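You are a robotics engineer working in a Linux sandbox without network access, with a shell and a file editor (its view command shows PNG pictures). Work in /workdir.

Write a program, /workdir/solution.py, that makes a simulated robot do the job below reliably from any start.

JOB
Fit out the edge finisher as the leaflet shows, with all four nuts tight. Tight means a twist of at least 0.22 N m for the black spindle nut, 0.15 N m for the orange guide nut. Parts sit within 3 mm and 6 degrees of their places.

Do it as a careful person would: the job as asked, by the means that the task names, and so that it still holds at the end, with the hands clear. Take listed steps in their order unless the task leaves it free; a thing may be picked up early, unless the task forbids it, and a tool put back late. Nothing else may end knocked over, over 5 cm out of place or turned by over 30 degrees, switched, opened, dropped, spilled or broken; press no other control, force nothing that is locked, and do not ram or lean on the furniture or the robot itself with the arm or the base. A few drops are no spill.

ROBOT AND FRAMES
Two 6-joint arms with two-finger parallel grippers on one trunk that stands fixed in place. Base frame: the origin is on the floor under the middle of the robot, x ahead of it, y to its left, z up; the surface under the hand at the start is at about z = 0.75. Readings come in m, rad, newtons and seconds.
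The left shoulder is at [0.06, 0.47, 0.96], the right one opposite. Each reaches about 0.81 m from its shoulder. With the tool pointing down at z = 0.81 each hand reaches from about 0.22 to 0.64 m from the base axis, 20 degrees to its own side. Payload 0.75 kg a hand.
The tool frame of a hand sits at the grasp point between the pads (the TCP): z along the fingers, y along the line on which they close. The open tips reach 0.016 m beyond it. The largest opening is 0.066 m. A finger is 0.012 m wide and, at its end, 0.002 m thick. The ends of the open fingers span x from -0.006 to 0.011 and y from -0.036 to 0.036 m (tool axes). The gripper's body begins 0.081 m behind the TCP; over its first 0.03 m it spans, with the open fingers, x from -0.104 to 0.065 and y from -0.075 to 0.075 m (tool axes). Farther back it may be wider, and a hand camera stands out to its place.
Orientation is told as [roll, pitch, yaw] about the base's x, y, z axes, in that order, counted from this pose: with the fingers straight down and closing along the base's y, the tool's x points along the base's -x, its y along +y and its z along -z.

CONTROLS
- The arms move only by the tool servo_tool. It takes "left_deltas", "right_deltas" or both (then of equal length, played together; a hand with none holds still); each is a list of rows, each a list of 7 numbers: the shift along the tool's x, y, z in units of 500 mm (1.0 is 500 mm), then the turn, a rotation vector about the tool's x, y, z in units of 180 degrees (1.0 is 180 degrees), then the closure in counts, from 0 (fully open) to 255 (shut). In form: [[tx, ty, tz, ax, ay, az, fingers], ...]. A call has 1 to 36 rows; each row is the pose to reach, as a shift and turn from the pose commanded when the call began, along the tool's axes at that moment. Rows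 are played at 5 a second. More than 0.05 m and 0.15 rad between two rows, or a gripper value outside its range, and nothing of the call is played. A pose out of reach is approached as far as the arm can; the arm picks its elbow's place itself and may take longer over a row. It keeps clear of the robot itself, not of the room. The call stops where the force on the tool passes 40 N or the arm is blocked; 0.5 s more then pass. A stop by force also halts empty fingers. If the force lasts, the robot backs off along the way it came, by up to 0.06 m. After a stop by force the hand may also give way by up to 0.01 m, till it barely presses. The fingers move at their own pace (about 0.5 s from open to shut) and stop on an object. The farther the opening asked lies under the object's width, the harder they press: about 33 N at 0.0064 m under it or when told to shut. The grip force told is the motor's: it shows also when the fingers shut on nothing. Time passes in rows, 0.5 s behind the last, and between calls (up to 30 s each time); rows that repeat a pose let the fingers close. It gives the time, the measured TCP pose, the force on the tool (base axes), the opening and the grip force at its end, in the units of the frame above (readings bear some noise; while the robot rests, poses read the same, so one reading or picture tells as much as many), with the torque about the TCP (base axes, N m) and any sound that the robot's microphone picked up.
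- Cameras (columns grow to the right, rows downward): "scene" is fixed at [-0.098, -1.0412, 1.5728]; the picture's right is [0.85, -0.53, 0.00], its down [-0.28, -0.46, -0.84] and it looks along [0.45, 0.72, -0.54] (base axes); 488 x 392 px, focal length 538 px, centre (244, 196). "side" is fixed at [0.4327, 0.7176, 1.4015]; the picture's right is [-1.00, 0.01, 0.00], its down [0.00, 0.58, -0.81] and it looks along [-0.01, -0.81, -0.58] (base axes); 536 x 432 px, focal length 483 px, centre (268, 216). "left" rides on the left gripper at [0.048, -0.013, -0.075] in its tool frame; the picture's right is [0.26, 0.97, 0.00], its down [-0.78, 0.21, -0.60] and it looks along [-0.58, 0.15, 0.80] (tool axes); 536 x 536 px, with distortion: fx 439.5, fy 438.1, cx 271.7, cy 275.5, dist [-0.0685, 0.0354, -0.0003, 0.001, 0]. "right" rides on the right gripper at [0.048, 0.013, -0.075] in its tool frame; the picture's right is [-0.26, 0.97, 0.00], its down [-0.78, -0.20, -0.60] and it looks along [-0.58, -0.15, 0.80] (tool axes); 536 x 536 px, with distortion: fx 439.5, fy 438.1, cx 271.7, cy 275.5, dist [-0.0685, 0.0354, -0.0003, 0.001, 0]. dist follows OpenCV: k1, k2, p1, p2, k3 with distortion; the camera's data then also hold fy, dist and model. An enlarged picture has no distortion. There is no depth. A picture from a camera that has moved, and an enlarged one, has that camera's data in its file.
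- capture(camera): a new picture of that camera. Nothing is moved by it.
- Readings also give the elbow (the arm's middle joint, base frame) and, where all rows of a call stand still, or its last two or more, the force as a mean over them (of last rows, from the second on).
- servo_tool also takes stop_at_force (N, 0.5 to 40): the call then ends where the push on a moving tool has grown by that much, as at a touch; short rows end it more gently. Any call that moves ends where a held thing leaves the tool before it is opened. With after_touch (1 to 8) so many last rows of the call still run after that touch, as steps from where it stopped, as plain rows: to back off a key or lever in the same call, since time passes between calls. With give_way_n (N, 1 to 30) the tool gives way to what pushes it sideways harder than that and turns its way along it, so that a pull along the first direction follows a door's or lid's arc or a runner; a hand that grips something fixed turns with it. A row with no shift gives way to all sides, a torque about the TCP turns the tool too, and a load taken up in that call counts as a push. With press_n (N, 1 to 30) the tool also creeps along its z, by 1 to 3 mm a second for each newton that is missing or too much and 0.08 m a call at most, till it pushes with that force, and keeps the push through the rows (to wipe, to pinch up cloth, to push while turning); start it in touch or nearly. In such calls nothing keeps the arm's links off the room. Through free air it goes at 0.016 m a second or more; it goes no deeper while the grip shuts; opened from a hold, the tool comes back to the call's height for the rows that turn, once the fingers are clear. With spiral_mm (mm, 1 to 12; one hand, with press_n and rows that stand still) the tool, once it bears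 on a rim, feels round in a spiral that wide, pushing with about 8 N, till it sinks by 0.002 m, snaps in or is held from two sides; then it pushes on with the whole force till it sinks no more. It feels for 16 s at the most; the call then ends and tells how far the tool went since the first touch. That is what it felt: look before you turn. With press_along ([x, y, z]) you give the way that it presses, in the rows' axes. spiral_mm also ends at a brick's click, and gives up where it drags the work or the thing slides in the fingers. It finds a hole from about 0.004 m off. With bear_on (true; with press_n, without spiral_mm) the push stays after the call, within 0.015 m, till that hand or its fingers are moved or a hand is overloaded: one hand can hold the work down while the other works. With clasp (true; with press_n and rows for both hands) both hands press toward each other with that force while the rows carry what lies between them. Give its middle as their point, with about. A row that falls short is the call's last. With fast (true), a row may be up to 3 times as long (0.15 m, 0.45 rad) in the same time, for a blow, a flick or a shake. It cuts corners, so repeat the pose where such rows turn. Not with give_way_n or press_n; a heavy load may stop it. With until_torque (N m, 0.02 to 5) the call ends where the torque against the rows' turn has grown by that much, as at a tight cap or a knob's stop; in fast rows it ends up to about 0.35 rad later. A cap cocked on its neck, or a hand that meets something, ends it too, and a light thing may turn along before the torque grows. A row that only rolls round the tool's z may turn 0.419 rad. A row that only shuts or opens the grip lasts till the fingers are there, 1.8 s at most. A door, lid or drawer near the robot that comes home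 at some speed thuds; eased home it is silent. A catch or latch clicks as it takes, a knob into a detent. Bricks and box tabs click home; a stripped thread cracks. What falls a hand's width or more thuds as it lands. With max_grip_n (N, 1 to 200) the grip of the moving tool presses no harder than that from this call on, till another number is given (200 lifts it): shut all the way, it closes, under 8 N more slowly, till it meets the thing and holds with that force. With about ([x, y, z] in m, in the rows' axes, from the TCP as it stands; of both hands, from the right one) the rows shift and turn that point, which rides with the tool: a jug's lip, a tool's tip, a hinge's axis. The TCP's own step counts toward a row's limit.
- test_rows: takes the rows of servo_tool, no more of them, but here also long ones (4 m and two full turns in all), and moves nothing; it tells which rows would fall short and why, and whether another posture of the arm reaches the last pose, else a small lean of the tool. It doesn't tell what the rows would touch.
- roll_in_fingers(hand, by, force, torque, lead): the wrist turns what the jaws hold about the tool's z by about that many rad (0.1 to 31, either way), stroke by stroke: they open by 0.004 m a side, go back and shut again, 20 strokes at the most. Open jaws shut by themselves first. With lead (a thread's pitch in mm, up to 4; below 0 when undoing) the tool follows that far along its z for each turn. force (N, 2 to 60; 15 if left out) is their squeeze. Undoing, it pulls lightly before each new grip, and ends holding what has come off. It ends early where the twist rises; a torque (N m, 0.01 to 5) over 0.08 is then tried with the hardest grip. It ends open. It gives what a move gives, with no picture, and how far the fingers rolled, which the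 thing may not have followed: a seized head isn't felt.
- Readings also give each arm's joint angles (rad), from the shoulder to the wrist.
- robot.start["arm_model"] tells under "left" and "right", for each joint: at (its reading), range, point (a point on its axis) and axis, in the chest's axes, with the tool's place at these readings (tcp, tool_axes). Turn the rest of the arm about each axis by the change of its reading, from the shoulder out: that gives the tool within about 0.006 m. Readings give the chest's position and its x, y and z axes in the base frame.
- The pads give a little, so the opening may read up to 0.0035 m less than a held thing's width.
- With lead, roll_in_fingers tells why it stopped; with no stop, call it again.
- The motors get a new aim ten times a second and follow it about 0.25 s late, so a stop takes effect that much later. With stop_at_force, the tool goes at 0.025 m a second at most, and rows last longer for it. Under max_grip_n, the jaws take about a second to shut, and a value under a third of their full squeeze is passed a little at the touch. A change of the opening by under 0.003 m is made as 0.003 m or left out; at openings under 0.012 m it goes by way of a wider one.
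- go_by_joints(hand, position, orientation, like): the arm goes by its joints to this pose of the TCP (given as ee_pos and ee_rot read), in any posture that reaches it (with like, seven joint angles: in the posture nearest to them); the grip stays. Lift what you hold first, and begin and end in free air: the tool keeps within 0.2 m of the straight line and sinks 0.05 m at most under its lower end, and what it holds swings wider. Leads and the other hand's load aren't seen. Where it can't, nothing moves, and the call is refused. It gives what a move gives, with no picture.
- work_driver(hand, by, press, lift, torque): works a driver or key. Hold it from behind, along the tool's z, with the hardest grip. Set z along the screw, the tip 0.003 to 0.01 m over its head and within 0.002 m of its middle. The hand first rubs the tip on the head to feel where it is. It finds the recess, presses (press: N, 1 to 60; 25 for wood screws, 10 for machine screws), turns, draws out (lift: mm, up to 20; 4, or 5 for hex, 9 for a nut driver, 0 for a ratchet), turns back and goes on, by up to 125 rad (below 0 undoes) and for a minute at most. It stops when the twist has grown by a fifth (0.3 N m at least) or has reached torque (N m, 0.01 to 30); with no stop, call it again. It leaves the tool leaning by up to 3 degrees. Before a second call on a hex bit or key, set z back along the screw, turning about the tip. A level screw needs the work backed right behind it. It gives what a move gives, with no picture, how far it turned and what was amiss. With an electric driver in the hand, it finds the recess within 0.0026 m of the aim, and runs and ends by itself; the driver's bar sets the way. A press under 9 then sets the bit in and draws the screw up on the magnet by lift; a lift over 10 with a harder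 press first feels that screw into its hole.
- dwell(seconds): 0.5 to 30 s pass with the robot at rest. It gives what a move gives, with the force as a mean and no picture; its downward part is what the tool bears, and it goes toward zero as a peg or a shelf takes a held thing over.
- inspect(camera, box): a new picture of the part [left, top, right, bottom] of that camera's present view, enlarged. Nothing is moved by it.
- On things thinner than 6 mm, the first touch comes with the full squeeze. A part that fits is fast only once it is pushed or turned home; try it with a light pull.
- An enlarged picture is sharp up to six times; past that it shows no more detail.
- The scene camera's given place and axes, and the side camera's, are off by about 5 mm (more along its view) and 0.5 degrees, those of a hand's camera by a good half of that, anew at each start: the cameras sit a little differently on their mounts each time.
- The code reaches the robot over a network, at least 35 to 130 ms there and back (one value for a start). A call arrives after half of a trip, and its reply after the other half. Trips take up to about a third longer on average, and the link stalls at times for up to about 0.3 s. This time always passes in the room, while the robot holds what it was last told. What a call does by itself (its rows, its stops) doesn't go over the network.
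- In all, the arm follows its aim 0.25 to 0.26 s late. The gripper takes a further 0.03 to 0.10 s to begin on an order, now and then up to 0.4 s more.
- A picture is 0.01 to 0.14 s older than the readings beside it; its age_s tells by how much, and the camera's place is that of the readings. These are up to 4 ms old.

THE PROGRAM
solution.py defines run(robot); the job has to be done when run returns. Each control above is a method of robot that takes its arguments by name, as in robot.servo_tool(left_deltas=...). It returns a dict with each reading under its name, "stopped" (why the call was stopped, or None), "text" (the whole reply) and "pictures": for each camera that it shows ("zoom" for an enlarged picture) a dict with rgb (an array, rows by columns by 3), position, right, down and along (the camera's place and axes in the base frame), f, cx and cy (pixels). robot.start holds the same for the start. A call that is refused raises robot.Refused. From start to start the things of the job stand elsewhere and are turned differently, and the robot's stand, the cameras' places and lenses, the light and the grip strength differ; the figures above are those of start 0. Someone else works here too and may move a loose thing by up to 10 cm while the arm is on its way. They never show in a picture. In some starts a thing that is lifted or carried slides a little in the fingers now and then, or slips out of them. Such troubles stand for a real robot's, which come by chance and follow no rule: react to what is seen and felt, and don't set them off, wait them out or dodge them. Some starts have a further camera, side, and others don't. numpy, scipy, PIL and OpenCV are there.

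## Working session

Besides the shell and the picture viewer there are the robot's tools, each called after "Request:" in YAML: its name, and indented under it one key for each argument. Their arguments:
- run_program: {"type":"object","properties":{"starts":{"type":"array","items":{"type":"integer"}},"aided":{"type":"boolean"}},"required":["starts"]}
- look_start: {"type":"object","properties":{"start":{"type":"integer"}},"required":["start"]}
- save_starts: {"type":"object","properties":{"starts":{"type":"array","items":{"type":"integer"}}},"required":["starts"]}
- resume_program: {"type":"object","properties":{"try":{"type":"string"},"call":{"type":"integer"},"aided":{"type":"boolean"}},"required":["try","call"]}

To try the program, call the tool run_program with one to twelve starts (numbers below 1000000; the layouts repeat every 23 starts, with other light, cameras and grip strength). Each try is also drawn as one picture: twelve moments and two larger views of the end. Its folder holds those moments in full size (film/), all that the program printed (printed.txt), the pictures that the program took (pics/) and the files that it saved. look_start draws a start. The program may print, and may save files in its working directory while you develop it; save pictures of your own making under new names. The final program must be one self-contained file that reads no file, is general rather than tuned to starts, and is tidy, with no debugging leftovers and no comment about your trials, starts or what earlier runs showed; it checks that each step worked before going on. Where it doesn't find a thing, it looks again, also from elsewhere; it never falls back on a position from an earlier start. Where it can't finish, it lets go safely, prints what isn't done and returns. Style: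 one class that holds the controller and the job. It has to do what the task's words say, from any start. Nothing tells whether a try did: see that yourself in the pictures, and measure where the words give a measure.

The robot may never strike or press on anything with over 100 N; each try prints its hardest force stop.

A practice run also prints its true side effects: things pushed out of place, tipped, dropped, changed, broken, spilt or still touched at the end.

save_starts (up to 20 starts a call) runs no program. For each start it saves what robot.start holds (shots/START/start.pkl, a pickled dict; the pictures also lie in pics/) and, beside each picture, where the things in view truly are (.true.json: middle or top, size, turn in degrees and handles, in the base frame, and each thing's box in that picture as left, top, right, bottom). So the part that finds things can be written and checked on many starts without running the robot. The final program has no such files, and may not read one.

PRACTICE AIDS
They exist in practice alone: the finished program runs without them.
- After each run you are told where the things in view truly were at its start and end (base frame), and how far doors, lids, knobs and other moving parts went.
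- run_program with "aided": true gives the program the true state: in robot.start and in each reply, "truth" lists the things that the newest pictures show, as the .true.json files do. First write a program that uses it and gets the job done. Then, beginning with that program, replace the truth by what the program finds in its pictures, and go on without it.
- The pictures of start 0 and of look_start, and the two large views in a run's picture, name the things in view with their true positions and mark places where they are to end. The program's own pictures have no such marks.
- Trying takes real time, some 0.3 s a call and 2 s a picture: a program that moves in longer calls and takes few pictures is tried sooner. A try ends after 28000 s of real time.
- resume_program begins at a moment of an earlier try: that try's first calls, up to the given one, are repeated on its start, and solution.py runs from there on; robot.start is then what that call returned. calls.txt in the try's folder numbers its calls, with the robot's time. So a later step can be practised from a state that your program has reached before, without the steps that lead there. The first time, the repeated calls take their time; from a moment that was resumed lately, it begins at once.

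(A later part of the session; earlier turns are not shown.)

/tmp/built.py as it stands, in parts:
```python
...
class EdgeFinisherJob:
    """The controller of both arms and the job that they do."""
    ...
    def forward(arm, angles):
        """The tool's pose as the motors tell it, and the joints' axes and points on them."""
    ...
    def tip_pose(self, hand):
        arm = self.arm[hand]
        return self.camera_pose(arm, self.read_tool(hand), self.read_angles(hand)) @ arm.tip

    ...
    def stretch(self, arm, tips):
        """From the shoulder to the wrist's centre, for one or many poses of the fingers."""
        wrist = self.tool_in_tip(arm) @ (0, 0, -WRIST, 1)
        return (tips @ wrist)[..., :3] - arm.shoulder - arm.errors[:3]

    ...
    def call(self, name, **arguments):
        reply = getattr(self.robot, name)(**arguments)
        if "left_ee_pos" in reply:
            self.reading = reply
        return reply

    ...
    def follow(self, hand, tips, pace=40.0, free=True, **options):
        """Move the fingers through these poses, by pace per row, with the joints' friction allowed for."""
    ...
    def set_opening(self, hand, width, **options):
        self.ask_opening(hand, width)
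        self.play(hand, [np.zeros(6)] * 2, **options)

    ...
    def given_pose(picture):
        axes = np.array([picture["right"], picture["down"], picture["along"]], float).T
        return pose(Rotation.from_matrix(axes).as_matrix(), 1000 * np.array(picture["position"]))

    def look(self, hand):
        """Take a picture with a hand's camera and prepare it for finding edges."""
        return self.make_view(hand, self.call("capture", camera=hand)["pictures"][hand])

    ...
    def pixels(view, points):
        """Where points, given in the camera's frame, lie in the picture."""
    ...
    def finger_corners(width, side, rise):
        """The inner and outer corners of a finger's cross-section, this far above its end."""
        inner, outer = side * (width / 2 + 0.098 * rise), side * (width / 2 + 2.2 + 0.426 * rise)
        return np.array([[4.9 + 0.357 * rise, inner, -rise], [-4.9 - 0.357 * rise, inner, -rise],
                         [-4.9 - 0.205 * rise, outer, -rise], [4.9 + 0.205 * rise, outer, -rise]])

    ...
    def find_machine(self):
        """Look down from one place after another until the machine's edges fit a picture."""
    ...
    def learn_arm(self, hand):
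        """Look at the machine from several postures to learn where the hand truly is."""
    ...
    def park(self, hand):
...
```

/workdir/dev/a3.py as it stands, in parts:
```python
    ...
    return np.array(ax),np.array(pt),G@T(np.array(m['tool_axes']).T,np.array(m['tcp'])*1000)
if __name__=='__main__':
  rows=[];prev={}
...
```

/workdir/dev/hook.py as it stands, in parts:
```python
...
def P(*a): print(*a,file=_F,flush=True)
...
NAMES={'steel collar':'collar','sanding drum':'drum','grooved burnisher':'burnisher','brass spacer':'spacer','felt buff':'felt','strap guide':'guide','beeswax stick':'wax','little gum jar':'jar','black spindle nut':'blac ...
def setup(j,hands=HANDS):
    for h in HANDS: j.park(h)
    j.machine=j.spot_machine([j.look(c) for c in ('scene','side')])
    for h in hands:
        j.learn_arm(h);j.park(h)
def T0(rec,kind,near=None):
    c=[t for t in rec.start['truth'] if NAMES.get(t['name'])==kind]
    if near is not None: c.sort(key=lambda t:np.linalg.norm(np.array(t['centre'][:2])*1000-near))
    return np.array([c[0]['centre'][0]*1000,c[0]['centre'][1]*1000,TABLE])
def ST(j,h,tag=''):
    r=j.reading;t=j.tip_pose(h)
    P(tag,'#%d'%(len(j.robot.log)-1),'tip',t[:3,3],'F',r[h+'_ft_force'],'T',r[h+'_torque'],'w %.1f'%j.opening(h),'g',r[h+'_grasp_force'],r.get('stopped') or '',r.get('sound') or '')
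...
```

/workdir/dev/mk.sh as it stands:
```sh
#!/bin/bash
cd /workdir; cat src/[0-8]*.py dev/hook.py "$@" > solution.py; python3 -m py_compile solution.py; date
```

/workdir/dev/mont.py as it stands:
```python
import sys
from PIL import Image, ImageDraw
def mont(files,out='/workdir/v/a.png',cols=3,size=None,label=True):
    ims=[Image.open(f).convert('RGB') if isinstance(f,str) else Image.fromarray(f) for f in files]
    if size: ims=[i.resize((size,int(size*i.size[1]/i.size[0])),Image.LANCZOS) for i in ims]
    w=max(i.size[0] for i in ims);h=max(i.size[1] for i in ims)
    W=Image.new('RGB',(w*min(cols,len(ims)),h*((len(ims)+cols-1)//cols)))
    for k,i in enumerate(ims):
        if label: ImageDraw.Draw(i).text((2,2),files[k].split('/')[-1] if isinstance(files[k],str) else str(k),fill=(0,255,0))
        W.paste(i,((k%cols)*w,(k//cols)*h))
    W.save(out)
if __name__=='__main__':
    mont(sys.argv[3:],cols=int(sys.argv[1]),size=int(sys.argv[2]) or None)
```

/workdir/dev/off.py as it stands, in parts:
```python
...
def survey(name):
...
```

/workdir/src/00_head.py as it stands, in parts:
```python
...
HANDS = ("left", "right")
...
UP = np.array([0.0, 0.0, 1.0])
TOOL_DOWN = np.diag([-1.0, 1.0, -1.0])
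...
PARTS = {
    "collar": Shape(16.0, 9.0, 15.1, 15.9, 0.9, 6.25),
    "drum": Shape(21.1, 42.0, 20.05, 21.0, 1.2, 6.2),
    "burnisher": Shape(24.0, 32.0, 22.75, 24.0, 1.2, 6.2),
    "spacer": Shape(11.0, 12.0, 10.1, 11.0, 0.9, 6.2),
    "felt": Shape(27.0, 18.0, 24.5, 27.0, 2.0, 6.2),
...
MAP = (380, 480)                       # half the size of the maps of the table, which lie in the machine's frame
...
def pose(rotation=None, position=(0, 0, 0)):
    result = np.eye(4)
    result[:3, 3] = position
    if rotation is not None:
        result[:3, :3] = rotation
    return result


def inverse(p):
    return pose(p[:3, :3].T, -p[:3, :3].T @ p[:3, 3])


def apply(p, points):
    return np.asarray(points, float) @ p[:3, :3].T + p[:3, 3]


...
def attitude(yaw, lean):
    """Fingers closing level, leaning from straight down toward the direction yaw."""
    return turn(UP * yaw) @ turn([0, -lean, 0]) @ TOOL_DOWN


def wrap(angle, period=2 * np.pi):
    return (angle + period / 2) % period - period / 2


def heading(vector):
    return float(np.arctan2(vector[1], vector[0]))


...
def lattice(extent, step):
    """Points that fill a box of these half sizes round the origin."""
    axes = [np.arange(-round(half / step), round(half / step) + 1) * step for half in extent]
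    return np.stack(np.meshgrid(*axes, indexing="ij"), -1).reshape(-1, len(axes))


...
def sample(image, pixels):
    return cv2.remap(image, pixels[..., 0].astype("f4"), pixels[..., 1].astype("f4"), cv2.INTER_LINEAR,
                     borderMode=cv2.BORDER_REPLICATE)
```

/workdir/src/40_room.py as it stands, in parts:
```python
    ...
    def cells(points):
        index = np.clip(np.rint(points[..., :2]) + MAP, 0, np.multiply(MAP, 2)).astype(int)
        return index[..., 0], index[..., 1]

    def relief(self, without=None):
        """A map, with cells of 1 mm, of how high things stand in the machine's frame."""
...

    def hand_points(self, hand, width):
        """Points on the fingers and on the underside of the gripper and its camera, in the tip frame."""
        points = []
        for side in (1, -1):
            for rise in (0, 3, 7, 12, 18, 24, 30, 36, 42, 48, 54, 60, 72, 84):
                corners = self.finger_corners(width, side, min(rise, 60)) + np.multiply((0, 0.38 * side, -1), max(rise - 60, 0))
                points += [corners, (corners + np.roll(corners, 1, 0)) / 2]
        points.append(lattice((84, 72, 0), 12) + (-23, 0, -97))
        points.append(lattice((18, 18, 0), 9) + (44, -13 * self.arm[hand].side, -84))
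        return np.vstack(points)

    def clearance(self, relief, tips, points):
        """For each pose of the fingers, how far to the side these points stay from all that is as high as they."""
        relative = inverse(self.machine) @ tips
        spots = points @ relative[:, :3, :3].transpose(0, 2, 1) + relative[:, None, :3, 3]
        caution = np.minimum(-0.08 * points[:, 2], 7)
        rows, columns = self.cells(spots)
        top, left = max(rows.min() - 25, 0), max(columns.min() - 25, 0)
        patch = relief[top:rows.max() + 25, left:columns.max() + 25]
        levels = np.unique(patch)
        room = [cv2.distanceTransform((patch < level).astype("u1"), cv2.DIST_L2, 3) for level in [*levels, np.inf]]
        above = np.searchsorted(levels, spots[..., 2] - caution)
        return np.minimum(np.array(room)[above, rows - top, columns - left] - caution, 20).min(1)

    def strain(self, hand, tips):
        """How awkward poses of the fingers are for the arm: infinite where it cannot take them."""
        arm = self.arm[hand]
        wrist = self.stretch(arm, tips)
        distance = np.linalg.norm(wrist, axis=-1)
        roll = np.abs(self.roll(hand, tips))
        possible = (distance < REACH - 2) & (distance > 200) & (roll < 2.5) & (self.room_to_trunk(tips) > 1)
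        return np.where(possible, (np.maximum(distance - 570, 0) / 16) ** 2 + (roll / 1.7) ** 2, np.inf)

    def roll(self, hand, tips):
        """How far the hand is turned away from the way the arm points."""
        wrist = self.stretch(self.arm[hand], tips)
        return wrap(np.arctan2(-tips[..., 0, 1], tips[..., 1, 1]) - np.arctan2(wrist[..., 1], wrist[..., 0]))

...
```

View /workdir/v/a.png

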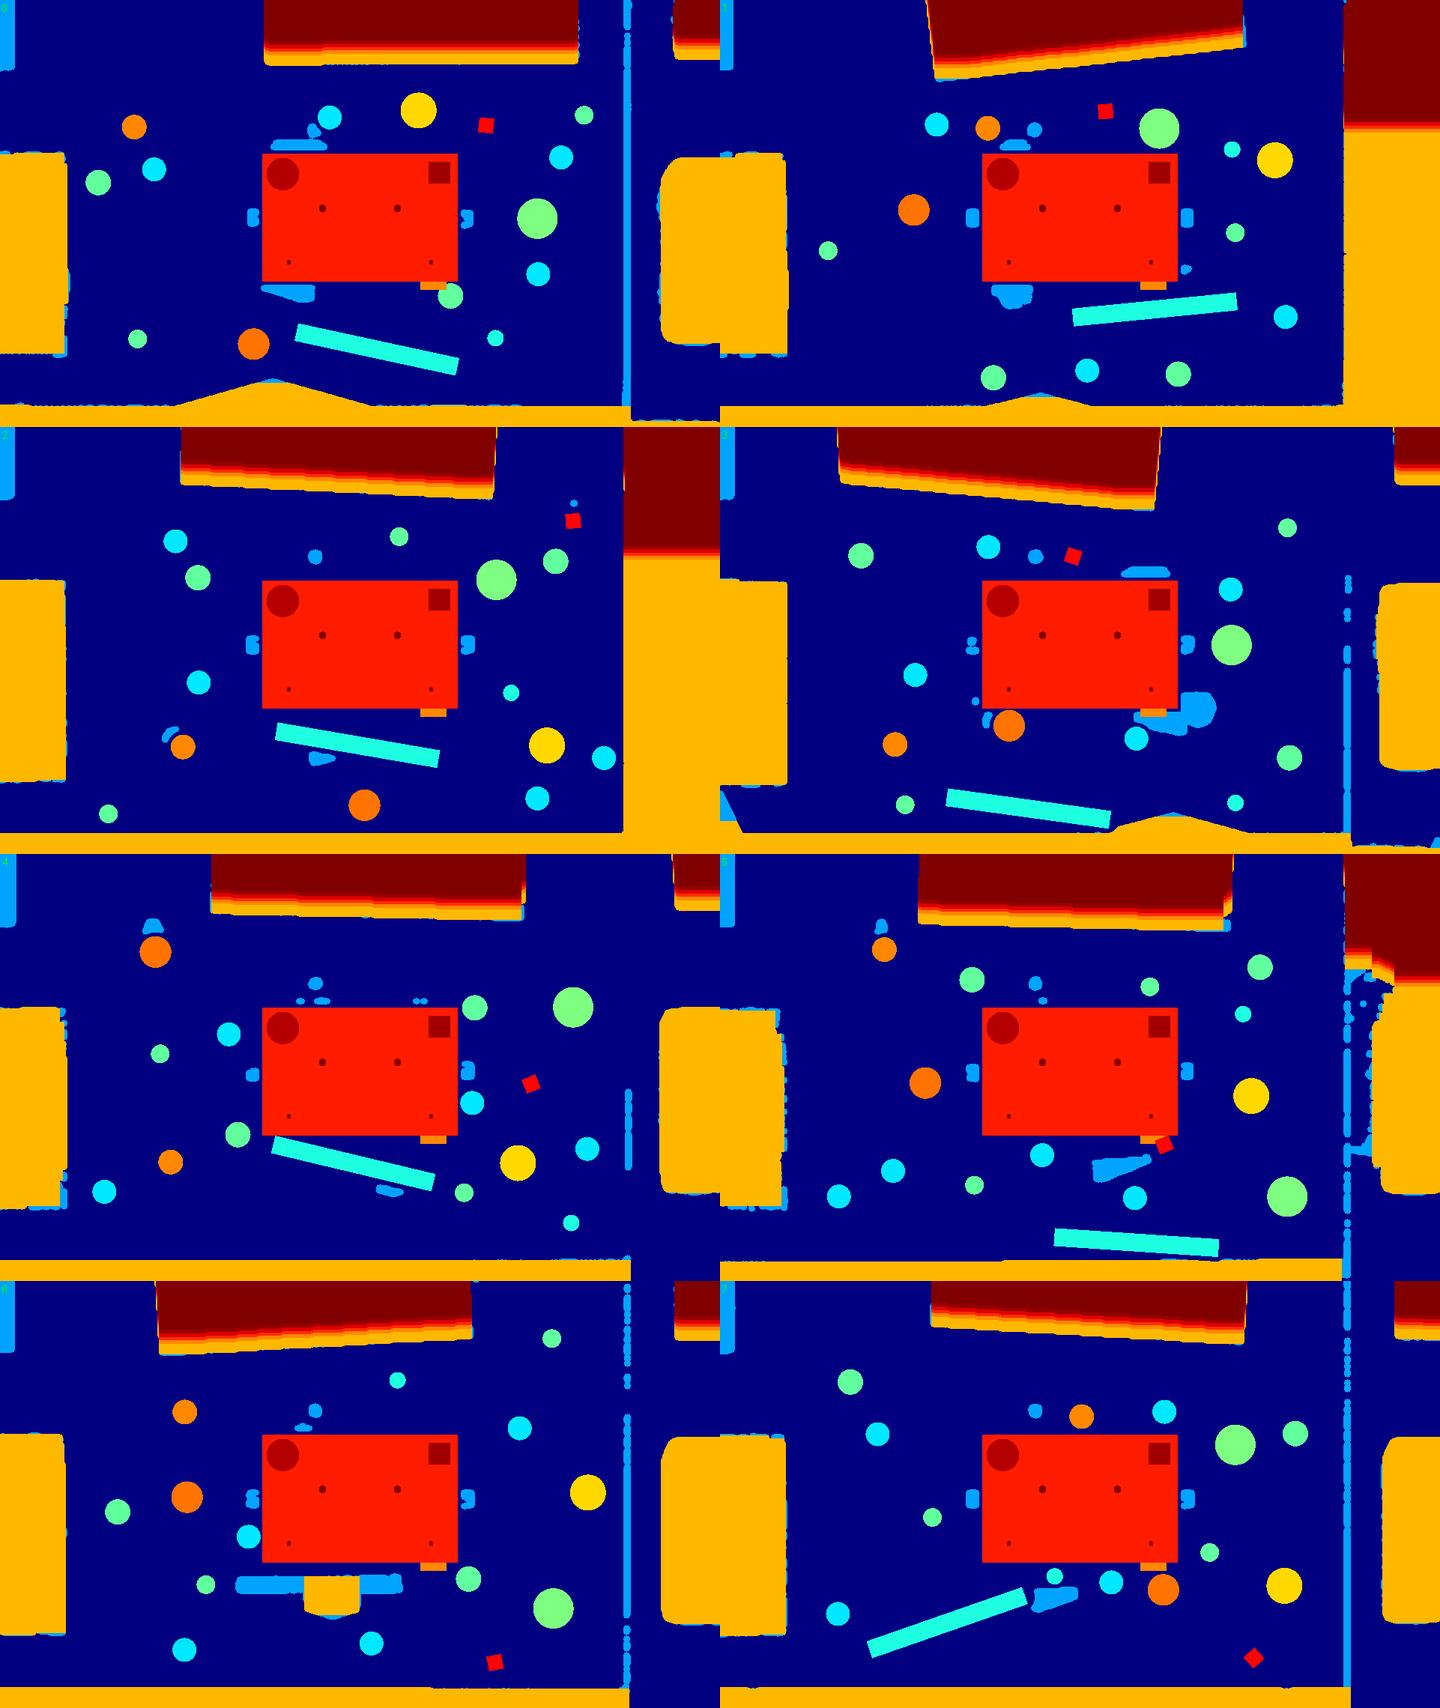

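```bash
cd /workdir && python3 - <<'E'
s=open('dev/hook.py').read()
a=s.index('def setup(');b=s.index('def T0(')
s=s[:a]+'''def setup(j,hands=HANDS):
    for h in HANDS: j.park(h)
    j.find_machine();P('machine',j.machine[:3,3])
    for h in hands: j.learn_arm(h)
    P('machine',j.machine[:3,3],[round(s.misfit) for s in j.sightings])
'''+s[b:]
open('dev/hook.py','w').write(s)
E
cat > dev/x9.py <<'E'
def experiment(j,rec):
    setup(j)
    # left hand shows itself to the fixed cameras and to the right hand's camera
    out=[]
    h='left'
    j.follow('right',[pose(attitude(np.pi/2-.25,0.95),(360,-130,1010))]);ST(j,'right')
    for w in (66,30):
        j.set_opening(h,w)
        for yaw,lean in ((0,0),(-.52,0),(-1.05,0),(-1.57,0),(-2.35,0),(-3.14+.1,0),(.78,0),(1.57,0),(-1.57,.9),(0,-.6)):
            if w==30 and yaw not in (0,-1.57): continue
            now=j.tip_pose(h);y0=heading(now[:,1])-np.pi/2
            y0=wrap(y0+.7)-.7
            j.follow(h,[pose(attitude(y,lean),(330,190,980)) for y in np.linspace(y0,yaw,5)[1:]]);j.call('dwell',seconds=.5);ST(j,h)
            tip=j.tip_pose(h);c=apply(tip,(0,0,-100))
            for cam in ('scene','side','right'):
                if cam not in rec.start['pictures']: continue
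                if cam=='right':
                    v=j.look(cam);out.append((cam,v.picture,v.camera,tip,w))
                else:
                    pic=rec.start['pictures'][cam];G=j.given_pose(pic);q=apply(inverse(G),c);px=j.pixels(SimpleNamespace(picture=pic),q);r=pic['f']*160/q[2]
                    H,W=pic['rgb'].shape[:2]
                    box=[int(max(px[0]-r,0)),int(max(px[1]-r,0)),int(min(px[0]+r,W)),int(min(px[1]+r,H))]
                    try: z=j.call('inspect',camera=cam,box=box)['pictures']['zoom'];out.append((cam,z,j.given_pose(z),tip,w))
                    except Exception as e: P(e)
    pickle.dump(out,open('grip.pkl','wb'))
    rec.log[1:]=[(n,k,{a:b for a,b in r.items() if a!='pictures'}) for n,k,r in rec.log[1:]]
E
dev/mk.sh dev/x9.py
```

```text
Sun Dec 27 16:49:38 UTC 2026
```

Request:
run_program:
  starts: [7]
  aided: true

```text
start 7: the program ran to its end; ended at 182 s after 137 calls; force stops 0; side effects: none; picture: runs/027_start7/film.png
truly, at the start (base frame, m): steel collar middle [0.279, 0.129, 0.754], turned -57.0 degrees; sanding drum middle [0.433, 0.325, 0.771], turned 91.0 degrees; steel collar middle [0.251, 0.297, 0.754], turned -71.0 degrees; steel collar middle [0.245, -0.04, 0.754], turned 104.0 degrees; grooved burnisher middle [0.581, -0.095, 0.766], turned -16.0 degrees; brass spacer middle [0.248, -0.133, 0.756], turned -9.0 degrees; felt buff middle [0.441, -0.155, 0.759], turned -147.0 degrees; steel collar middle [0.363, -0.231, 0.754], turned -84.0 degrees; strap guide middle [0.329, -0.044, 0.756], turned -93.0 degrees; beeswax stick middle [0.53, -0.167, 0.777], turned 6.0 degrees; little gum jar middle [0.548, 0.057, 0.77], turned 164.0 degrees; black spindle nut middle [0.307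, 0.401, 0.758], turned -28.0 degrees; orange guide nut middle [0.324, 0.342, 0.758], turned -139.0 degrees; black spindle nut middle [0.575, -0.027, 0.758], turned -86.0 degrees; orange guide nut middle [0.507, -0.233, 0.758], turned -148.0 degrees; care tray middle [0.396, 0.55, 0.764], turned -90.0 degrees
truly, at the end (base frame, m): steel collar middle [0.279, 0.129, 0.754], turned -57.0 degrees; sanding drum middle [0.433, 0.325, 0.771], turned 91.0 degrees; steel collar middle [0.251, 0.297, 0.754], turned -71.0 degrees; steel collar middle [0.245, -0.04, 0.754], turned 104.0 degrees; grooved burnisher middle [0.581, -0.095, 0.766], turned -16.0 degrees; brass spacer middle [0.248, -0.133, 0.756], turned -9.0 degrees; felt buff middle [0.441, -0.155, 0.759], turned -147.0 degrees; steel collar middle [0.363, -0.231, 0.754], turned -84.0 degrees; strap guide middle [0.329, -0.044, 0.756], turned -93.0 degrees; beeswax stick middle [0.53, -0.167, 0.777], turned 6.0 degrees; little gum jar middle [0.548, 0.057, 0.77], turned 164.0 degrees; black spindle nut middle [0.307, 0.401, 0.758], turned -28.0 degrees; orange guide nut middle [0.324, 0.342, 0.758], turned -139.0 degrees; black spindle nut middle [0.575, -0.027, 0.758], turned -86.0 degrees; orange guide nut middle [0.507, -0.233, 0.758], turned -148.0 degrees; scrap tray middle [0.395, -0.383, 0.763], turned -90.0 degrees
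```

```bash
cd /workdir && cut -c1-150 runs/027_start7/o.txt; cat > dev/g1.py <<'E'
exec(open('/workdir/dev/off.py').read())
G=pickle.load(open('runs/027_start7/grip.pkl','rb'))
print([g[0] for g in G])
def enh(im): return (255*(im/255.)**.5).astype('u1')
cam=sys.argv[1]
ims=[enh(g[1]['rgb']) for g in G if g[0]==cam]
mont(ims,cols=4,size=420)
E
python3 dev/g1.py side
```

```text
machine [433.45  46.57 802.  ]
machine [445.49  59.   801.89] [2, 3, 2, 6, 2, 3, 7, 4, 1, 1, 0, 1, 1, 1, 1, 1, 1, 2]
 #65 tip [ 359.37 -130.1  1009.81] F [-5.4, -3.4, -0.1] T [-0.03, 0.04, 0.1] w 66.0 g 0.1  
 #68 tip [328.58 189.3  979.26] F [-3.5, 2.9, -0.7] T [0.03, -0.05, -0.05] w 66.0 g 0.0  
 #73 tip [330.7  191.01 979.73] F [-4.4, 4.3, -2.7] T [-0.06, -0.17, 0.01] w 66.0 g 0.1  
 #78 tip [329.78 188.69 979.88] F [-1.9, 2.2, -1.5] T [-0.12, -0.05, -0.01] w 66.0 g 0.0  
 #83 tip [330.46 190.6  980.38] F [-0.1, 1.1, -0.8] T [-0.04, -0.03, 0.01] w 66.0 g 0.0  
 #88 tip [328.94 190.31 980.19] F [6.7, -5.3, 1.1] T [0.13, 0.13, 0.03] w 66.0 g 0.2  
 #93 tip [331.11 190.38 980.2 ] F [5.8, -5.1, 1.4] T [0.01, 0.14, -0.01] w 66.0 g 0.1  
 #98 tip [331.1  190.85 981.11] F [3.6, -3.3, 0.2] T [-0.09, -0.09, 0.0] w 66.0 g 0.0  
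 #103 tip [329.74 190.44 981.15] F [1.6, -2.2, -0.7] T [-0.16, -0.14, 0.02] w 66.0 g 0.0  
 #108 tip [330.02 191.13 978.5 ] F [-5.7, 0.8, -1.3] T [0.0, -0.08, 0.22] w 66.0 g 0.2  
 #113 tip [330.9  188.18 981.23] F [8.2, -6.2, 0.0] T [0.1, 0.11, -0.1] w 66.0 g 0.1  
 #119 tip [329.02 191.14 980.14] F [5.7, -4.8, 1.7] T [0.09, 0.16, 0.0] w 30.0 g 0.1  
 #124 tip [329.65 190.03 978.42] F [-3.2, 1.6, -1.9] T [-0.05, -0.08, -0.02] w 30.0 g 0.1  
 #129 tip [330.4  190.48 979.27] F [-0.1, -0.7, 0.7] T [0.07, -0.11, 0.13] w 30.0 g 0.0  
 #134 tip [329.87 190.49 982.47] F [6.1, -4.9, 0.7] T [0.07, 0.06, -0.07] w 30.0 g 0.0  
['scene', 'side', 'right', 'scene', 'side', 'right', 'scene', 'side', 'right', 'scene', 'side', 'right', 'scene', 'side', 'right', 'scene', 'side', 'right', 'scene', 'side', 'right', 'scene', 'side', 'right', 'scene', 'side', 'right', 'scene', 'side', 'right', 'scene', 'side', 'right', 'scene', 'side', 'right', 'scene', 'side', 'right', 'scene', 'side', 'right']
```

View /workdir/v/a.png

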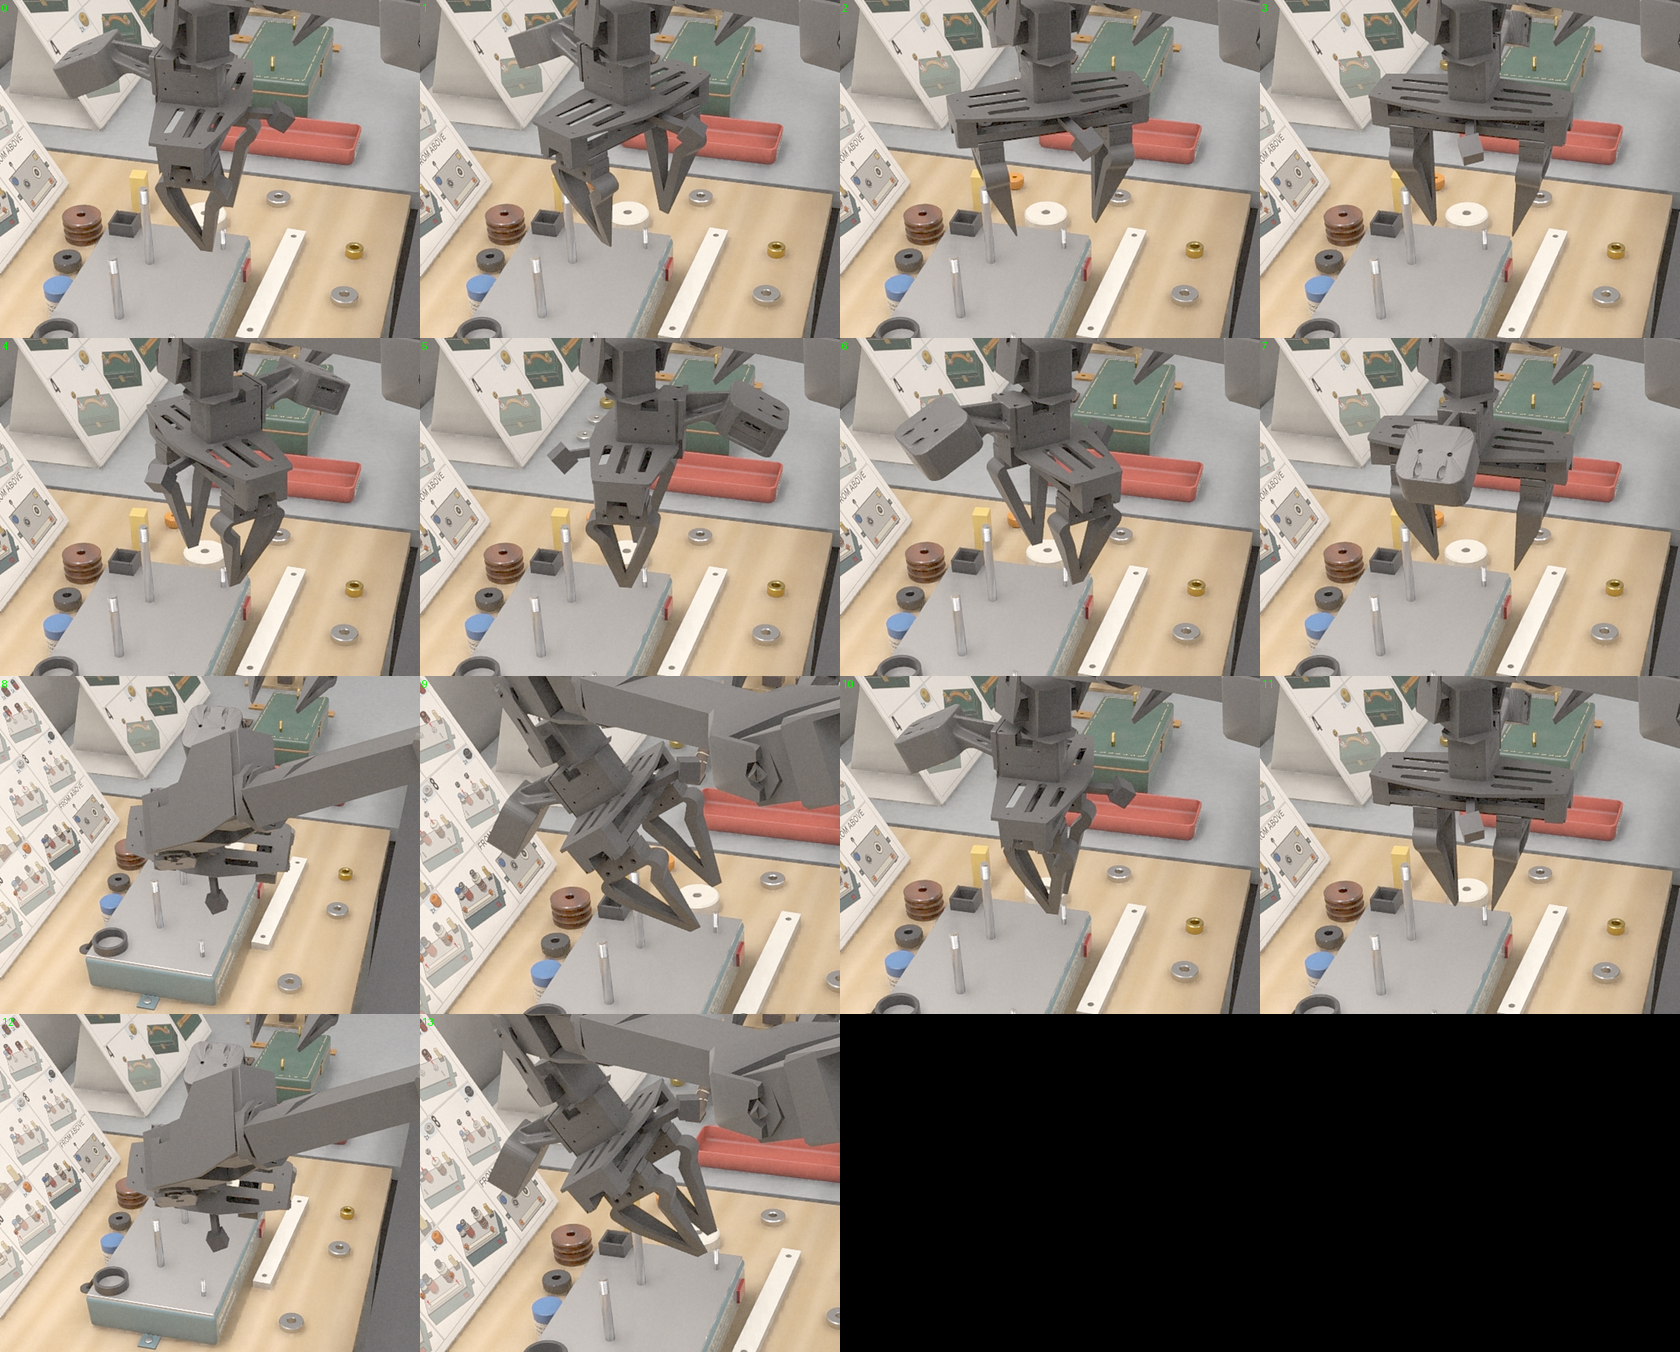

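```bash
cd /workdir && cat > dev/g2.py <<'E'
exec(open('/workdir/dev/off.py').read())
G=pickle.load(open('runs/027_start7/grip.pkl','rb'))
def enh(im): return (255*(im/255.)**.5).astype('u1')
def ortho(g,plane,off=0):
    cam,pic,C,tip,w=g
    u,z=np.meshgrid(np.arange(-130,100,1/3.),np.arange(-210,20,1/3.))
    P=np.dstack([u,u*0+off,z] if plane=='x' else [u*0+off,u+15,z])
    px=EdgeFinisherJob.pixels(SimpleNamespace(picture=pic),apply(inverse(C)@tip,P))
    im=enh(sample(pic['rgb'],px)).copy()
    for a in range(-120,100,20):
        x=int((a-(15 if plane=='y' else 0)+130)*3);cv2.line(im,(x,0),(x,689),(0,255,0) if a else (255,0,0),1);cv2.putText(im,str(a),(x,685),0,.4,(0,0,255))
    for a in range(-200,20,20):
        y=(a+210)*3;cv2.line(im,(0,y),(689,y),(0,255,0),1);cv2.putText(im,str(a),(0,y),0,.4,(0,0,255))
    print(cam,'eye in tip',(inverse(tip)@C)[:3,3].round(),w)
    return im
if __name__=='__main__':
    R=[g for g in G if g[0]=='right'];S=[g for g in G if g[0]=='scene']
    for g in G: print(g[0],(inverse(g[3])@g[2])[:3,3].round(),end='; ')
    mont([ortho(R[0],'x'),ortho(R[3],'y'),ortho(R[7],'y'),ortho(R[5],'x')],cols=2)
E
python3 dev/g2.py
```

```text
scene [ 134. -861. -428.]; side [ 193.  639. -436.]; right [   6. -409.  -43.]; scene [-307. -812. -438.]; side [ 483.  464. -430.]; right [-195. -360.  -48.]; scene [-677. -545. -430.]; side [ 650.  157. -436.]; right [-349. -210.  -44.]; scene [-858. -128. -436.]; side [ 641. -192. -431.]; right [-408.   -6.  -46.]; scene [-703.  511. -433.]; side [ 322. -586. -433.]; right [-294.  283.  -45.]; scene [-217.  841. -435.]; side [-122. -657. -434.]; right [-49. 405. -45.]; scene [ 698. -521. -431.]; side [-313.  589. -434.]; right [ 292. -286.  -43.]; scene [ 857.  138. -434.]; side [-643.  184. -431.]; right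 [408.  10. -44.]; scene [-878. -133.  398.]; side [  61. -187. -772.]; right [-292.   -8.  290.]; scene [ 357. -855. -284.]; side [ 399.  645. -248.]; right [  32. -406.  -32.]; scene [ 140. -859. -433.]; side [ 184.  642. -433.]; right [   9. -409.  -44.]; scene [-857. -134. -438.]; side [ 643. -190. -432.]; right [-407.   -7.  -47.]; scene [-878. -128.  396.]; side [  63. -189. -772.]; right [-291.   -6.  290.]; scene [ 353. -862. -271.]; side [ 401.  638. -254.]; right [  29. -408.  -26.]; right eye in tip [   6. -409.  -43.] 66
right eye in tip [-408.   -6.  -46.] 66
right eye in tip [408.  10. -44.] 66
right eye in tip [-49. 405. -45.] 66
```

View /workdir/v/a.png

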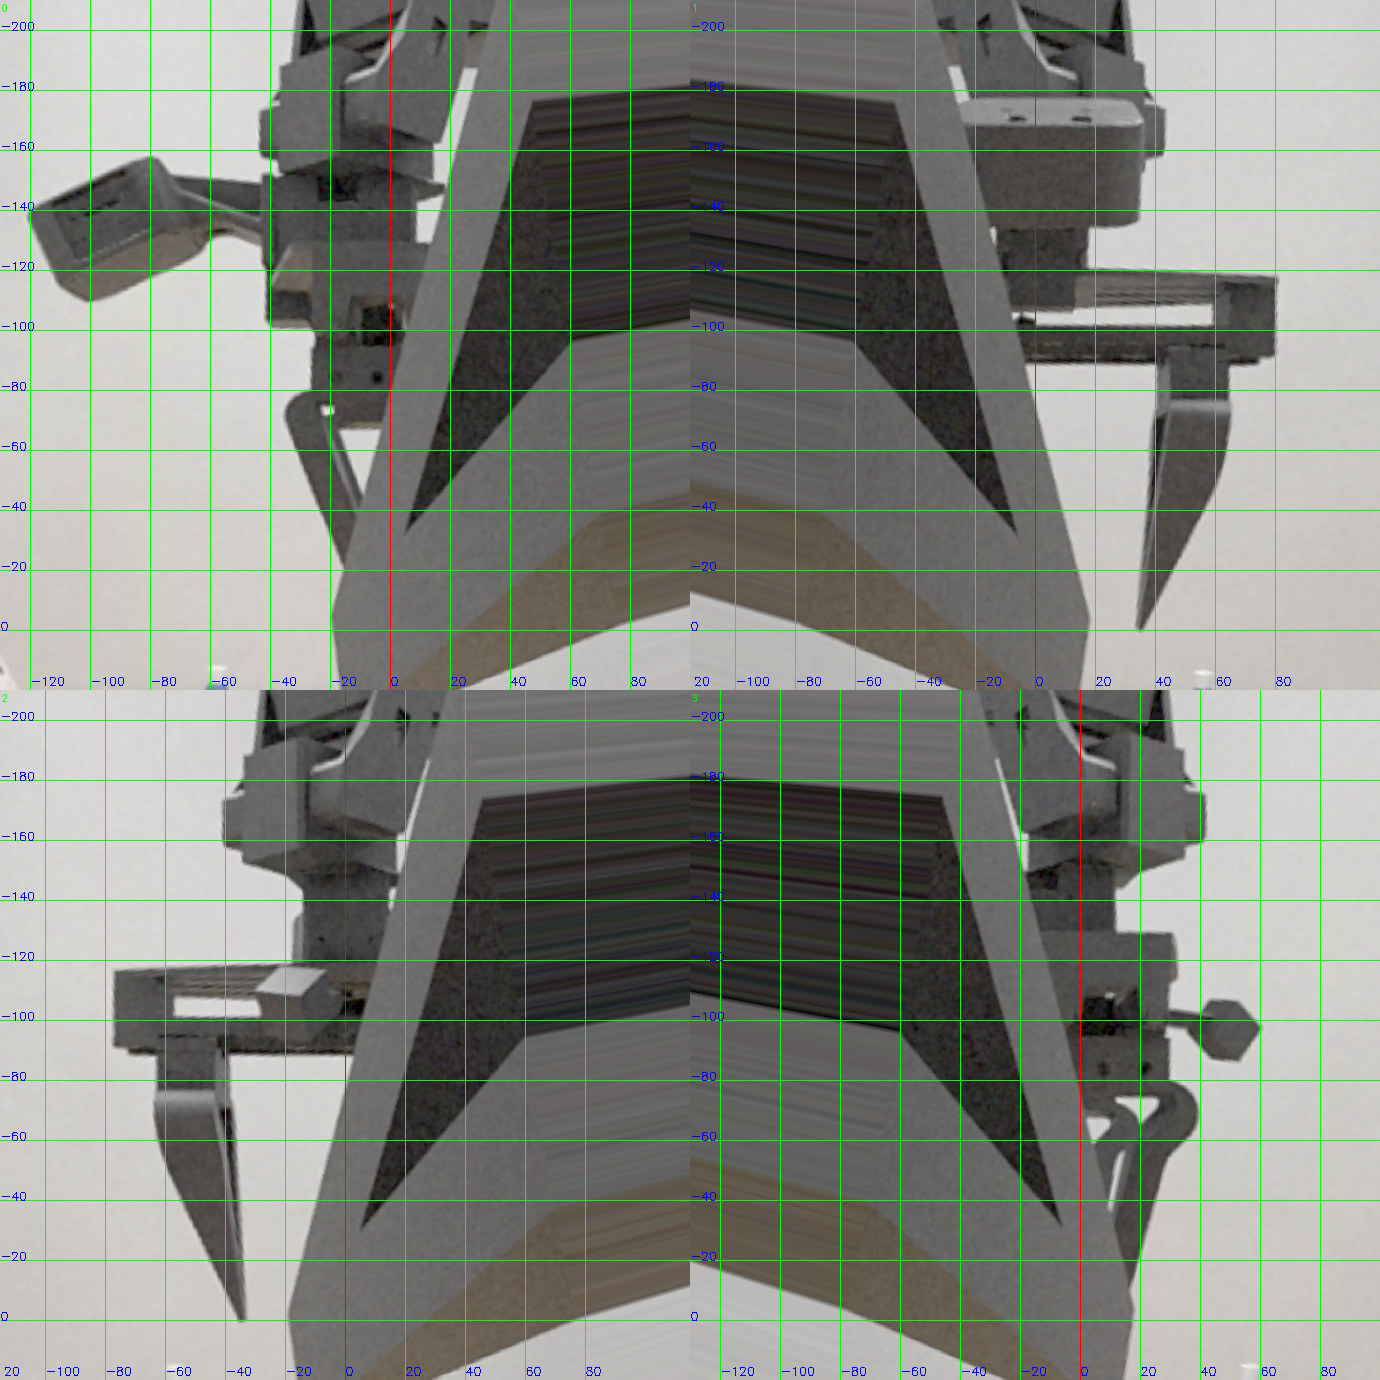

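```bash
cd /workdir && python3 - <<'E'
p='src/40_room.py';s=open(p).read()
a=s.index('    def hand_points');b=s.index('    def strain')
s=s[:a]+'''    def hand_points(self, hand, width):
        """Points on the fingers, the rail, the camera, the housing across from it and the wrist, in the tip frame."""
        points = []
        for side in (1, -1):
            for rise in (0, 3, 7, 12, 17, 22, 27, 32, 37, 42, 47, 52, 58, 64, 72, 80):
                corners = self.finger_corners(width, side, min(rise, 66)) - UP * max(rise - 66, 0)
                points += [corners, (corners + np.roll(corners, 1, 0)) / 2]
        points += [lattice((26, 78, 0), 13) + (-2, 0, -89), lattice((39, 78, 0), 13) + (-6, 0, -125),
                   lattice((10, 10, 10), 10) + (46, -13 * self.arm[hand].side, -96),
                   lattice((26, 26, 0), 13) + (-88, 0, -110), lattice((0, 26, 13), 13) + (-120, 0, -140),
                   lattice((45, 45, 0), 15) + (-4, 0, -165), lattice((45, 45, 0), 15) + (-4, 0, -215)]
        return np.vstack(points)

    def clearance(self, relief, tips, points):
        """For each pose of the fingers, how far to the side these points stay from all that is as high as they."""
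        relative = (inverse(self.machine) @ tips).astype("f4")
        spots = points.astype("f4") @ relative[:, :3, :3].transpose(0, 2, 1) + relative[:, None, :3, 3]
        caution = -0.04 * points[:, 2]
        rows, columns = self.cells(spots)
        top, left = max(rows.min() - 25, 0), max(columns.min() - 25, 0)
        patch = relief[top:rows.max() + 25, left:columns.max() + 25]
        levels = np.unique(patch)
        room = [cv2.distanceTransform((patch < level).astype("u1"), cv2.DIST_L2, 5) for level in [*levels, np.inf]]
        above = np.searchsorted(levels, spots[..., 2] - caution)
        return np.minimum(np.array(room)[above, rows - top, columns - left] - caution, 20).min(1)

'''+s[b:]
open(p,'w').write(s)
E
cat > dev/p2.py <<'E'
exec(open('/workdir/dev/off.py').read())
j,vs,_=survey('026_start4')
for a in j.arm.values(): a.errors[:]=0
CASES=[(0,(445,-90),'collar',(134,40)),(1,(445,-90),'jar',(119,123)),(1,(445,-90),'collar',(115,60)),(2,(495,-40),'orange nut',(144,-52)),(3,(445,110),'wax',(118,9)),(7,(445,60),'jar',(103,-3)),(7,(445,60),'black nut',(130,-87)),
(8,(495,60),'orange nut',(113,-93)),(9,(495,-40),'spacer',(158,-50)),(10,(495,-40),'jar',(110,-2)),(10,(495,-40),'collar',(116,-113)),(11,(445,110),'orange nut',(122,-46))]
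def rots(tilts,leans,yaws):
    Y,Ln,T=[a.ravel() for a in np.meshgrid(yaws,leans,tilts,indexing='ij')]
    R=(Rotation.from_euler('z',Y[:,None])*Rotation.from_euler('x',T[:,None])*Rotation.from_euler('y',-Ln[:,None])).as_matrix()@TOOL_DOWN
    return R,np.c_[Y,Ln,T]
def ev(h,tips,w,relief):
    arm=j.arm[h];d=np.linalg.norm(j.stretch(arm,tips),axis=-1);ok=(d<601)&(d>560)&(np.abs(j.roll(h,tips))<2.9)
    room=np.full(len(tips),-99.);pts=j.hand_points(h,w);idx=np.flatnonzero(ok)
    for c in np.array_split(idx,len(idx)//3000+1):
        if len(c): room[c]=j.clearance(relief,tips[c],pts)
    return room
if __name__=='__main__':
  for n,m,kind,p in CASES:
    j.machine=pose(None,(*m,802));j.loose=[];j.clutter[:]=-52;j.clutter[MAP[0]+185:]=(np.minimum(10*np.ceil(.21*np.arange(1,MAP[0]-183)),270)-52)[:,None]
    sh=PARTS[kind];relief=j.relief();c=apply(j.machine,(*p,-52));h='left' if c[1]>0 else 'right';out=[]
    for tilts in ([0],[-.15,.15],[-.3,.3]):
        R,A=rots(tilts,np.arange(-.9,.91,.04),np.radians(np.arange(-180,180,6)))
        w=2*sh.radius+5;best=(-99,)
        for off in (-3,0,3):
            tips=np.tile(np.eye(4),(len(R),1,1));tips[:,:3,:3]=R
            z=sh.height-min(4,sh.height*.35)-np.abs(R[:,2,1])*sh.radius
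            tips[:,:3,3]=c+z[:,None]*UP+off*np.c_[np.cos(A[:,0]),np.sin(A[:,0]),0*z]
            room=ev(h,tips,w,relief);k=room.argmax()
            if room[k]>best[0]: best=(round(room[k],1),off,A[k].round(2).tolist())
        out.append(best)
    print(n,kind,p,round(np.linalg.norm((c-j.arm[h].shoulder)[:2])),out)
E
time python3 dev/p2.py
```

```text
0 collar (134, 40) 668 [(np.float64(0.7), 3, [0.21, 0.38, 0.0]), (np.float64(0.0), -3, [-3.04, -0.3, -0.15]), (np.float64(-0.3), 3, [-3.14, -0.18, -0.3])]
1 jar (119, 123) 667 [(np.float64(8.9), -3, [-1.68, 0.82, 0.0]), (np.float64(14.7), 3, [0.21, 0.38, -0.15]), (np.float64(20.0), -3, [-3.04, -0.22, 0.3])]
1 collar (115, 60) 666 [(np.float64(-2.3), -3, [-1.99, -0.38, 0.0]), (np.float64(-2.1), 3, [-2.72, -0.26, -0.15]), (np.float64(-2.1), 3, [-2.83, -0.22, -0.3])]
2 orange nut (144, -52) 691 [(np.float64(5.0), 3, [0.21, 0.5, 0.0]), (np.float64(11.9), 0, [0.21, 0.42, 0.15]), (np.float64(13.4), 3, [0.1, 0.38, 0.3])]
3 wax (118, 9) 613 [(np.float64(20.0), -3, [-3.14, -0.26, 0.0]), (np.float64(20.0), -3, [-3.14, -0.18, 0.15]), (np.float64(20.0), -3, [-3.14, -0.1, 0.3])]
7 jar (103, -3) 639 [(np.float64(5.3), -3, [-3.14, -0.26, 0.0]), (np.float64(4.3), 3, [-0.1, 0.18, -0.15]), (np.float64(6.9), 3, [-0.1, 0.06, -0.3])]
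7 black nut (130, -87) 679 [(np.float64(-1.1), 3, [-1.57, -0.66, 0.0]), (np.float64(1.9), -3, [-2.93, -0.38, -0.15]), (np.float64(0.0), -3, [-3.14, -0.3, -0.3])]
8 orange nut (113, -93) 701 [(np.float64(-1.9), -3, [1.47, 0.86, 0.0]), (np.float64(-2.1), 0, [1.57, 0.82, -0.15]), (np.float64(-2.1), 0, [1.15, 0.9, 0.3])]
9 spacer (158, -50) 704 [(np.float64(3.6), 3, [-2.2, -0.58, 0.0]), (np.float64(3.6), 0, [-2.2, -0.66, -0.15]), (np.float64(0.0), -3, [0.0, 0.42, 0.3])]
10 jar (110, -2) 693 [(np.float64(-0.9), 3, [0.63, 0.46, 0.0]), (np.float64(2.1), 3, [0.21, 0.46, 0.15]), (np.float64(2.5), 3, [0.21, 0.38, 0.3])]
10 collar (116, -113) 636 [(np.float64(-0.1), -3, [1.57, 0.9, 0.0]), (np.float64(0.3), 3, [2.83, -0.06, -0.15]), (np.float64(-0.1), -3, [-3.14, -0.06, -0.3])]
11 orange nut (122, -46) 650 [(np.float64(2.1), 3, [-0.1, 0.3, 0.0]), (np.float64(5.9), 0, [-0.1, 0.18, -0.15]), (np.float64(11.6), -3, [3.04, -0.1, 0.3])]
real	0m13.380s
user	0m12.579s
sys	0m0.693s
```

```bash
cd /workdir && cat > dev/p3.py <<'E'
__name__='x'
exec(open('/workdir/dev/p2.py').read())
a=j.arm['left'];print(np.linalg.norm(a.points[2]-a.points[1]),np.linalg.norm(a.points[4]-a.points[2]),np.linalg.norm(a.points[4]-a.tool[:3,3]))
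for e in (0.03,.06,.1,.2,.3):
    q=a.at.copy();q[2]=e;print(e,np.linalg.norm(j.forward(a,q)[2][4]-a.shoulder))
for n,m,kind,p in CASES:
    j.machine=pose(None,(*m,802));j.loose=[];j.clutter[:]=-52;j.clutter[MAP[0]+185:]=(np.minimum(10*np.ceil(.21*np.arange(1,MAP[0]-183)),270)-52)[:,None]
    sh=PARTS[kind];relief=j.relief();c=apply(j.machine,(*p,-52));h='left' if c[1]>0 else 'right';out=[]
    for tilts in ([0],[-.1,.1],[-.2,.2],[-.35,.35]):
        R,A=rots(tilts,np.arange(-.0,.91,.025),np.radians(np.arange(-100,100,5)))
        w=2*sh.radius+5;best=(-99,)
        dep=4.5
        tips=np.tile(np.eye(4),(len(R),1,1));tips[:,:3,:3]=R
        z=sh.height-dep-np.abs(R[:,2,1])*sh.radius
        off=(4.9+.357*(dep-1))/np.cos(A[:,1])+(dep-1)*np.tan(A[:,1])+.15*sh.radius
        tips[:,:3,3]=c+z[:,None]*UP+off[:,None]*np.c_[np.cos(A[:,0]),np.sin(A[:,0]),0*z]
        room=ev(h,tips,w,relief);k=room.argmax()
        out.append('%.1f off%.0f %s'%(room[k],off[k],A[k].round(2).tolist()))
    print(n,kind,p,round(np.linalg.norm((c-j.arm[h].shoulder)[:2])),out)
E
time python3 dev/p3.py; python3 - <<'E'
import pickle,numpy as np
for n in (1,3,9):
    print([(k,(p[:3,3]).round().tolist()) for k,p in pickle.load(open(f'/workdir/runs/026_start{n}/true.pkl','rb')) if k in('collar','guide','burnisher')])
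E
```

```text
305.867602076454 300.01164977380466 199.8142387318781
0.03 603.7948823573295
0.06 604.4801030702545
0.1 605.182164322876
0.2 605.8780072637471
0.3 605.0596123005975
0 collar (134, 40) 668 ['1.4 off11 [0.17, 0.43, 0.0]', '0.0 off11 [0.0, 0.4, 0.1]', '-0.1 off10 [-0.17, 0.32, 0.2]', '-0.5 off9 [-0.17, 0.15, 0.35]']
1 jar (119, 123) 667 ['10.3 off11 [-0.09, 0.48, 0.0]', '16.3 off11 [0.17, 0.48, -0.1]', '20.0 off10 [0.0, 0.3, -0.2]', '20.0 off10 [-0.26, 0.28, -0.35]']
1 collar (115, 60) 666 ['-2.6 off10 [0.61, 0.38, 0.0]', '-2.3 off10 [0.52, 0.35, 0.1]', '-2.3 off10 [0.17, 0.3, 0.2]', '-0.5 off10 [0.17, 0.22, 0.35]']
2 orange nut (144, -52) 691 ['7.4 off11 [0.17, 0.55, 0.0]', '14.7 off11 [0.17, 0.5, 0.1]', '16.4 off10 [0.09, 0.45, 0.2]', '0.0 off10 [-0.26, 0.32, 0.35]']
3 wax (118, 9) 613 ['20.0 off8 [-1.31, 0.15, 0.0]', '20.0 off9 [-1.31, 0.25, -0.1]', '20.0 off9 [-1.31, 0.32, -0.2]', '20.0 off11 [-1.13, 0.55, -0.35]']
7 jar (103, -3) 639 ['8.3 off10 [-0.17, 0.28, 0.0]', '10.3 off10 [-0.09, 0.22, -0.1]', '10.3 off9 [-0.17, 0.15, -0.2]', '11.3 off9 [-0.17, 0.1, -0.35]']
7 black nut (130, -87) 679 ['-2.1 off11 [0.96, 0.45, 0.0]', '-1.8 off11 [0.0, 0.5, 0.1]', '2.9 off11 [0.79, 0.48, 0.2]', '-0.1 off10 [-0.26, 0.2, 0.35]']
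8 orange nut (113, -93) 701 ['-2.6 off15 [1.4, 0.85, 0.0]', '-2.6 off16 [1.31, 0.88, 0.1]', '-2.9 off13 [1.05, 0.73, 0.2]', '-2.9 off11 [0.61, 0.55, 0.35]']
9 spacer (158, -50) 704 ['1.4 off13 [1.13, 0.73, 0.0]', '6.2 off12 [1.13, 0.62, -0.1]', '-3.4 off11 [0.0, 0.55, 0.2]', '-0.1 off10 [-0.17, 0.43, 0.35]']
10 jar (110, -2) 693 ['0.9 off12 [0.44, 0.52, 0.0]', '4.9 off12 [0.26, 0.52, 0.1]', '9.1 off11 [0.26, 0.48, 0.2]', '8.3 off11 [0.26, 0.4, 0.35]']
10 collar (116, -113) 636 ['2.9 off10 [0.0, 0.25, 0.0]', '0.0 off9 [-0.26, 0.2, 0.1]', '-0.1 off9 [-0.52, 0.05, 0.2]', '-0.3 off9 [-0.7, -0.0, 0.35]']
11 orange nut (122, -46) 650 ['5.1 off9 [-0.35, 0.3, 0.0]', '9.1 off9 [-0.09, 0.28, -0.1]', '12.1 off9 [-0.09, 0.2, -0.2]', '10.1 off9 [-0.26, 0.28, -0.35]']
[('collar', [340.0, -1.0, 750.0]), ('collar', [569.0, 97.0, 750.0]), ('collar', [241.0, -97.0, 750.0]), ('burnisher', [518.0, -350.0, 750.0]), ('collar', [309.0, -362.0, 750.0]), ('guide', [322.0, -188.0, 750.0])]
[('collar', [574.0, 233.0, 750.0]), ('collar', [405.0, 331.0, 750.0]), ('collar', [319.0, 37.0, 750.0]), ('burnisher', [358.0, -46.0, 750.0]), ('collar', [517.0, -88.0, 750.0]), ('guide', [226.0, 180.0, 750.0])]
[('collar', [294.0, 193.0, 750.0]), ('collar', [444.0, 106.0, 750.0]), ('collar', [589.0, -254.0, 750.0]), ('burnisher', [503.0, -345.0, 750.0]), ('collar', [303.0, -56.0, 750.0]), ('guide', [381.0, 13.0, 750.0])]
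real	0m6.477s
user	0m6.098s
sys	0m0.517s
```

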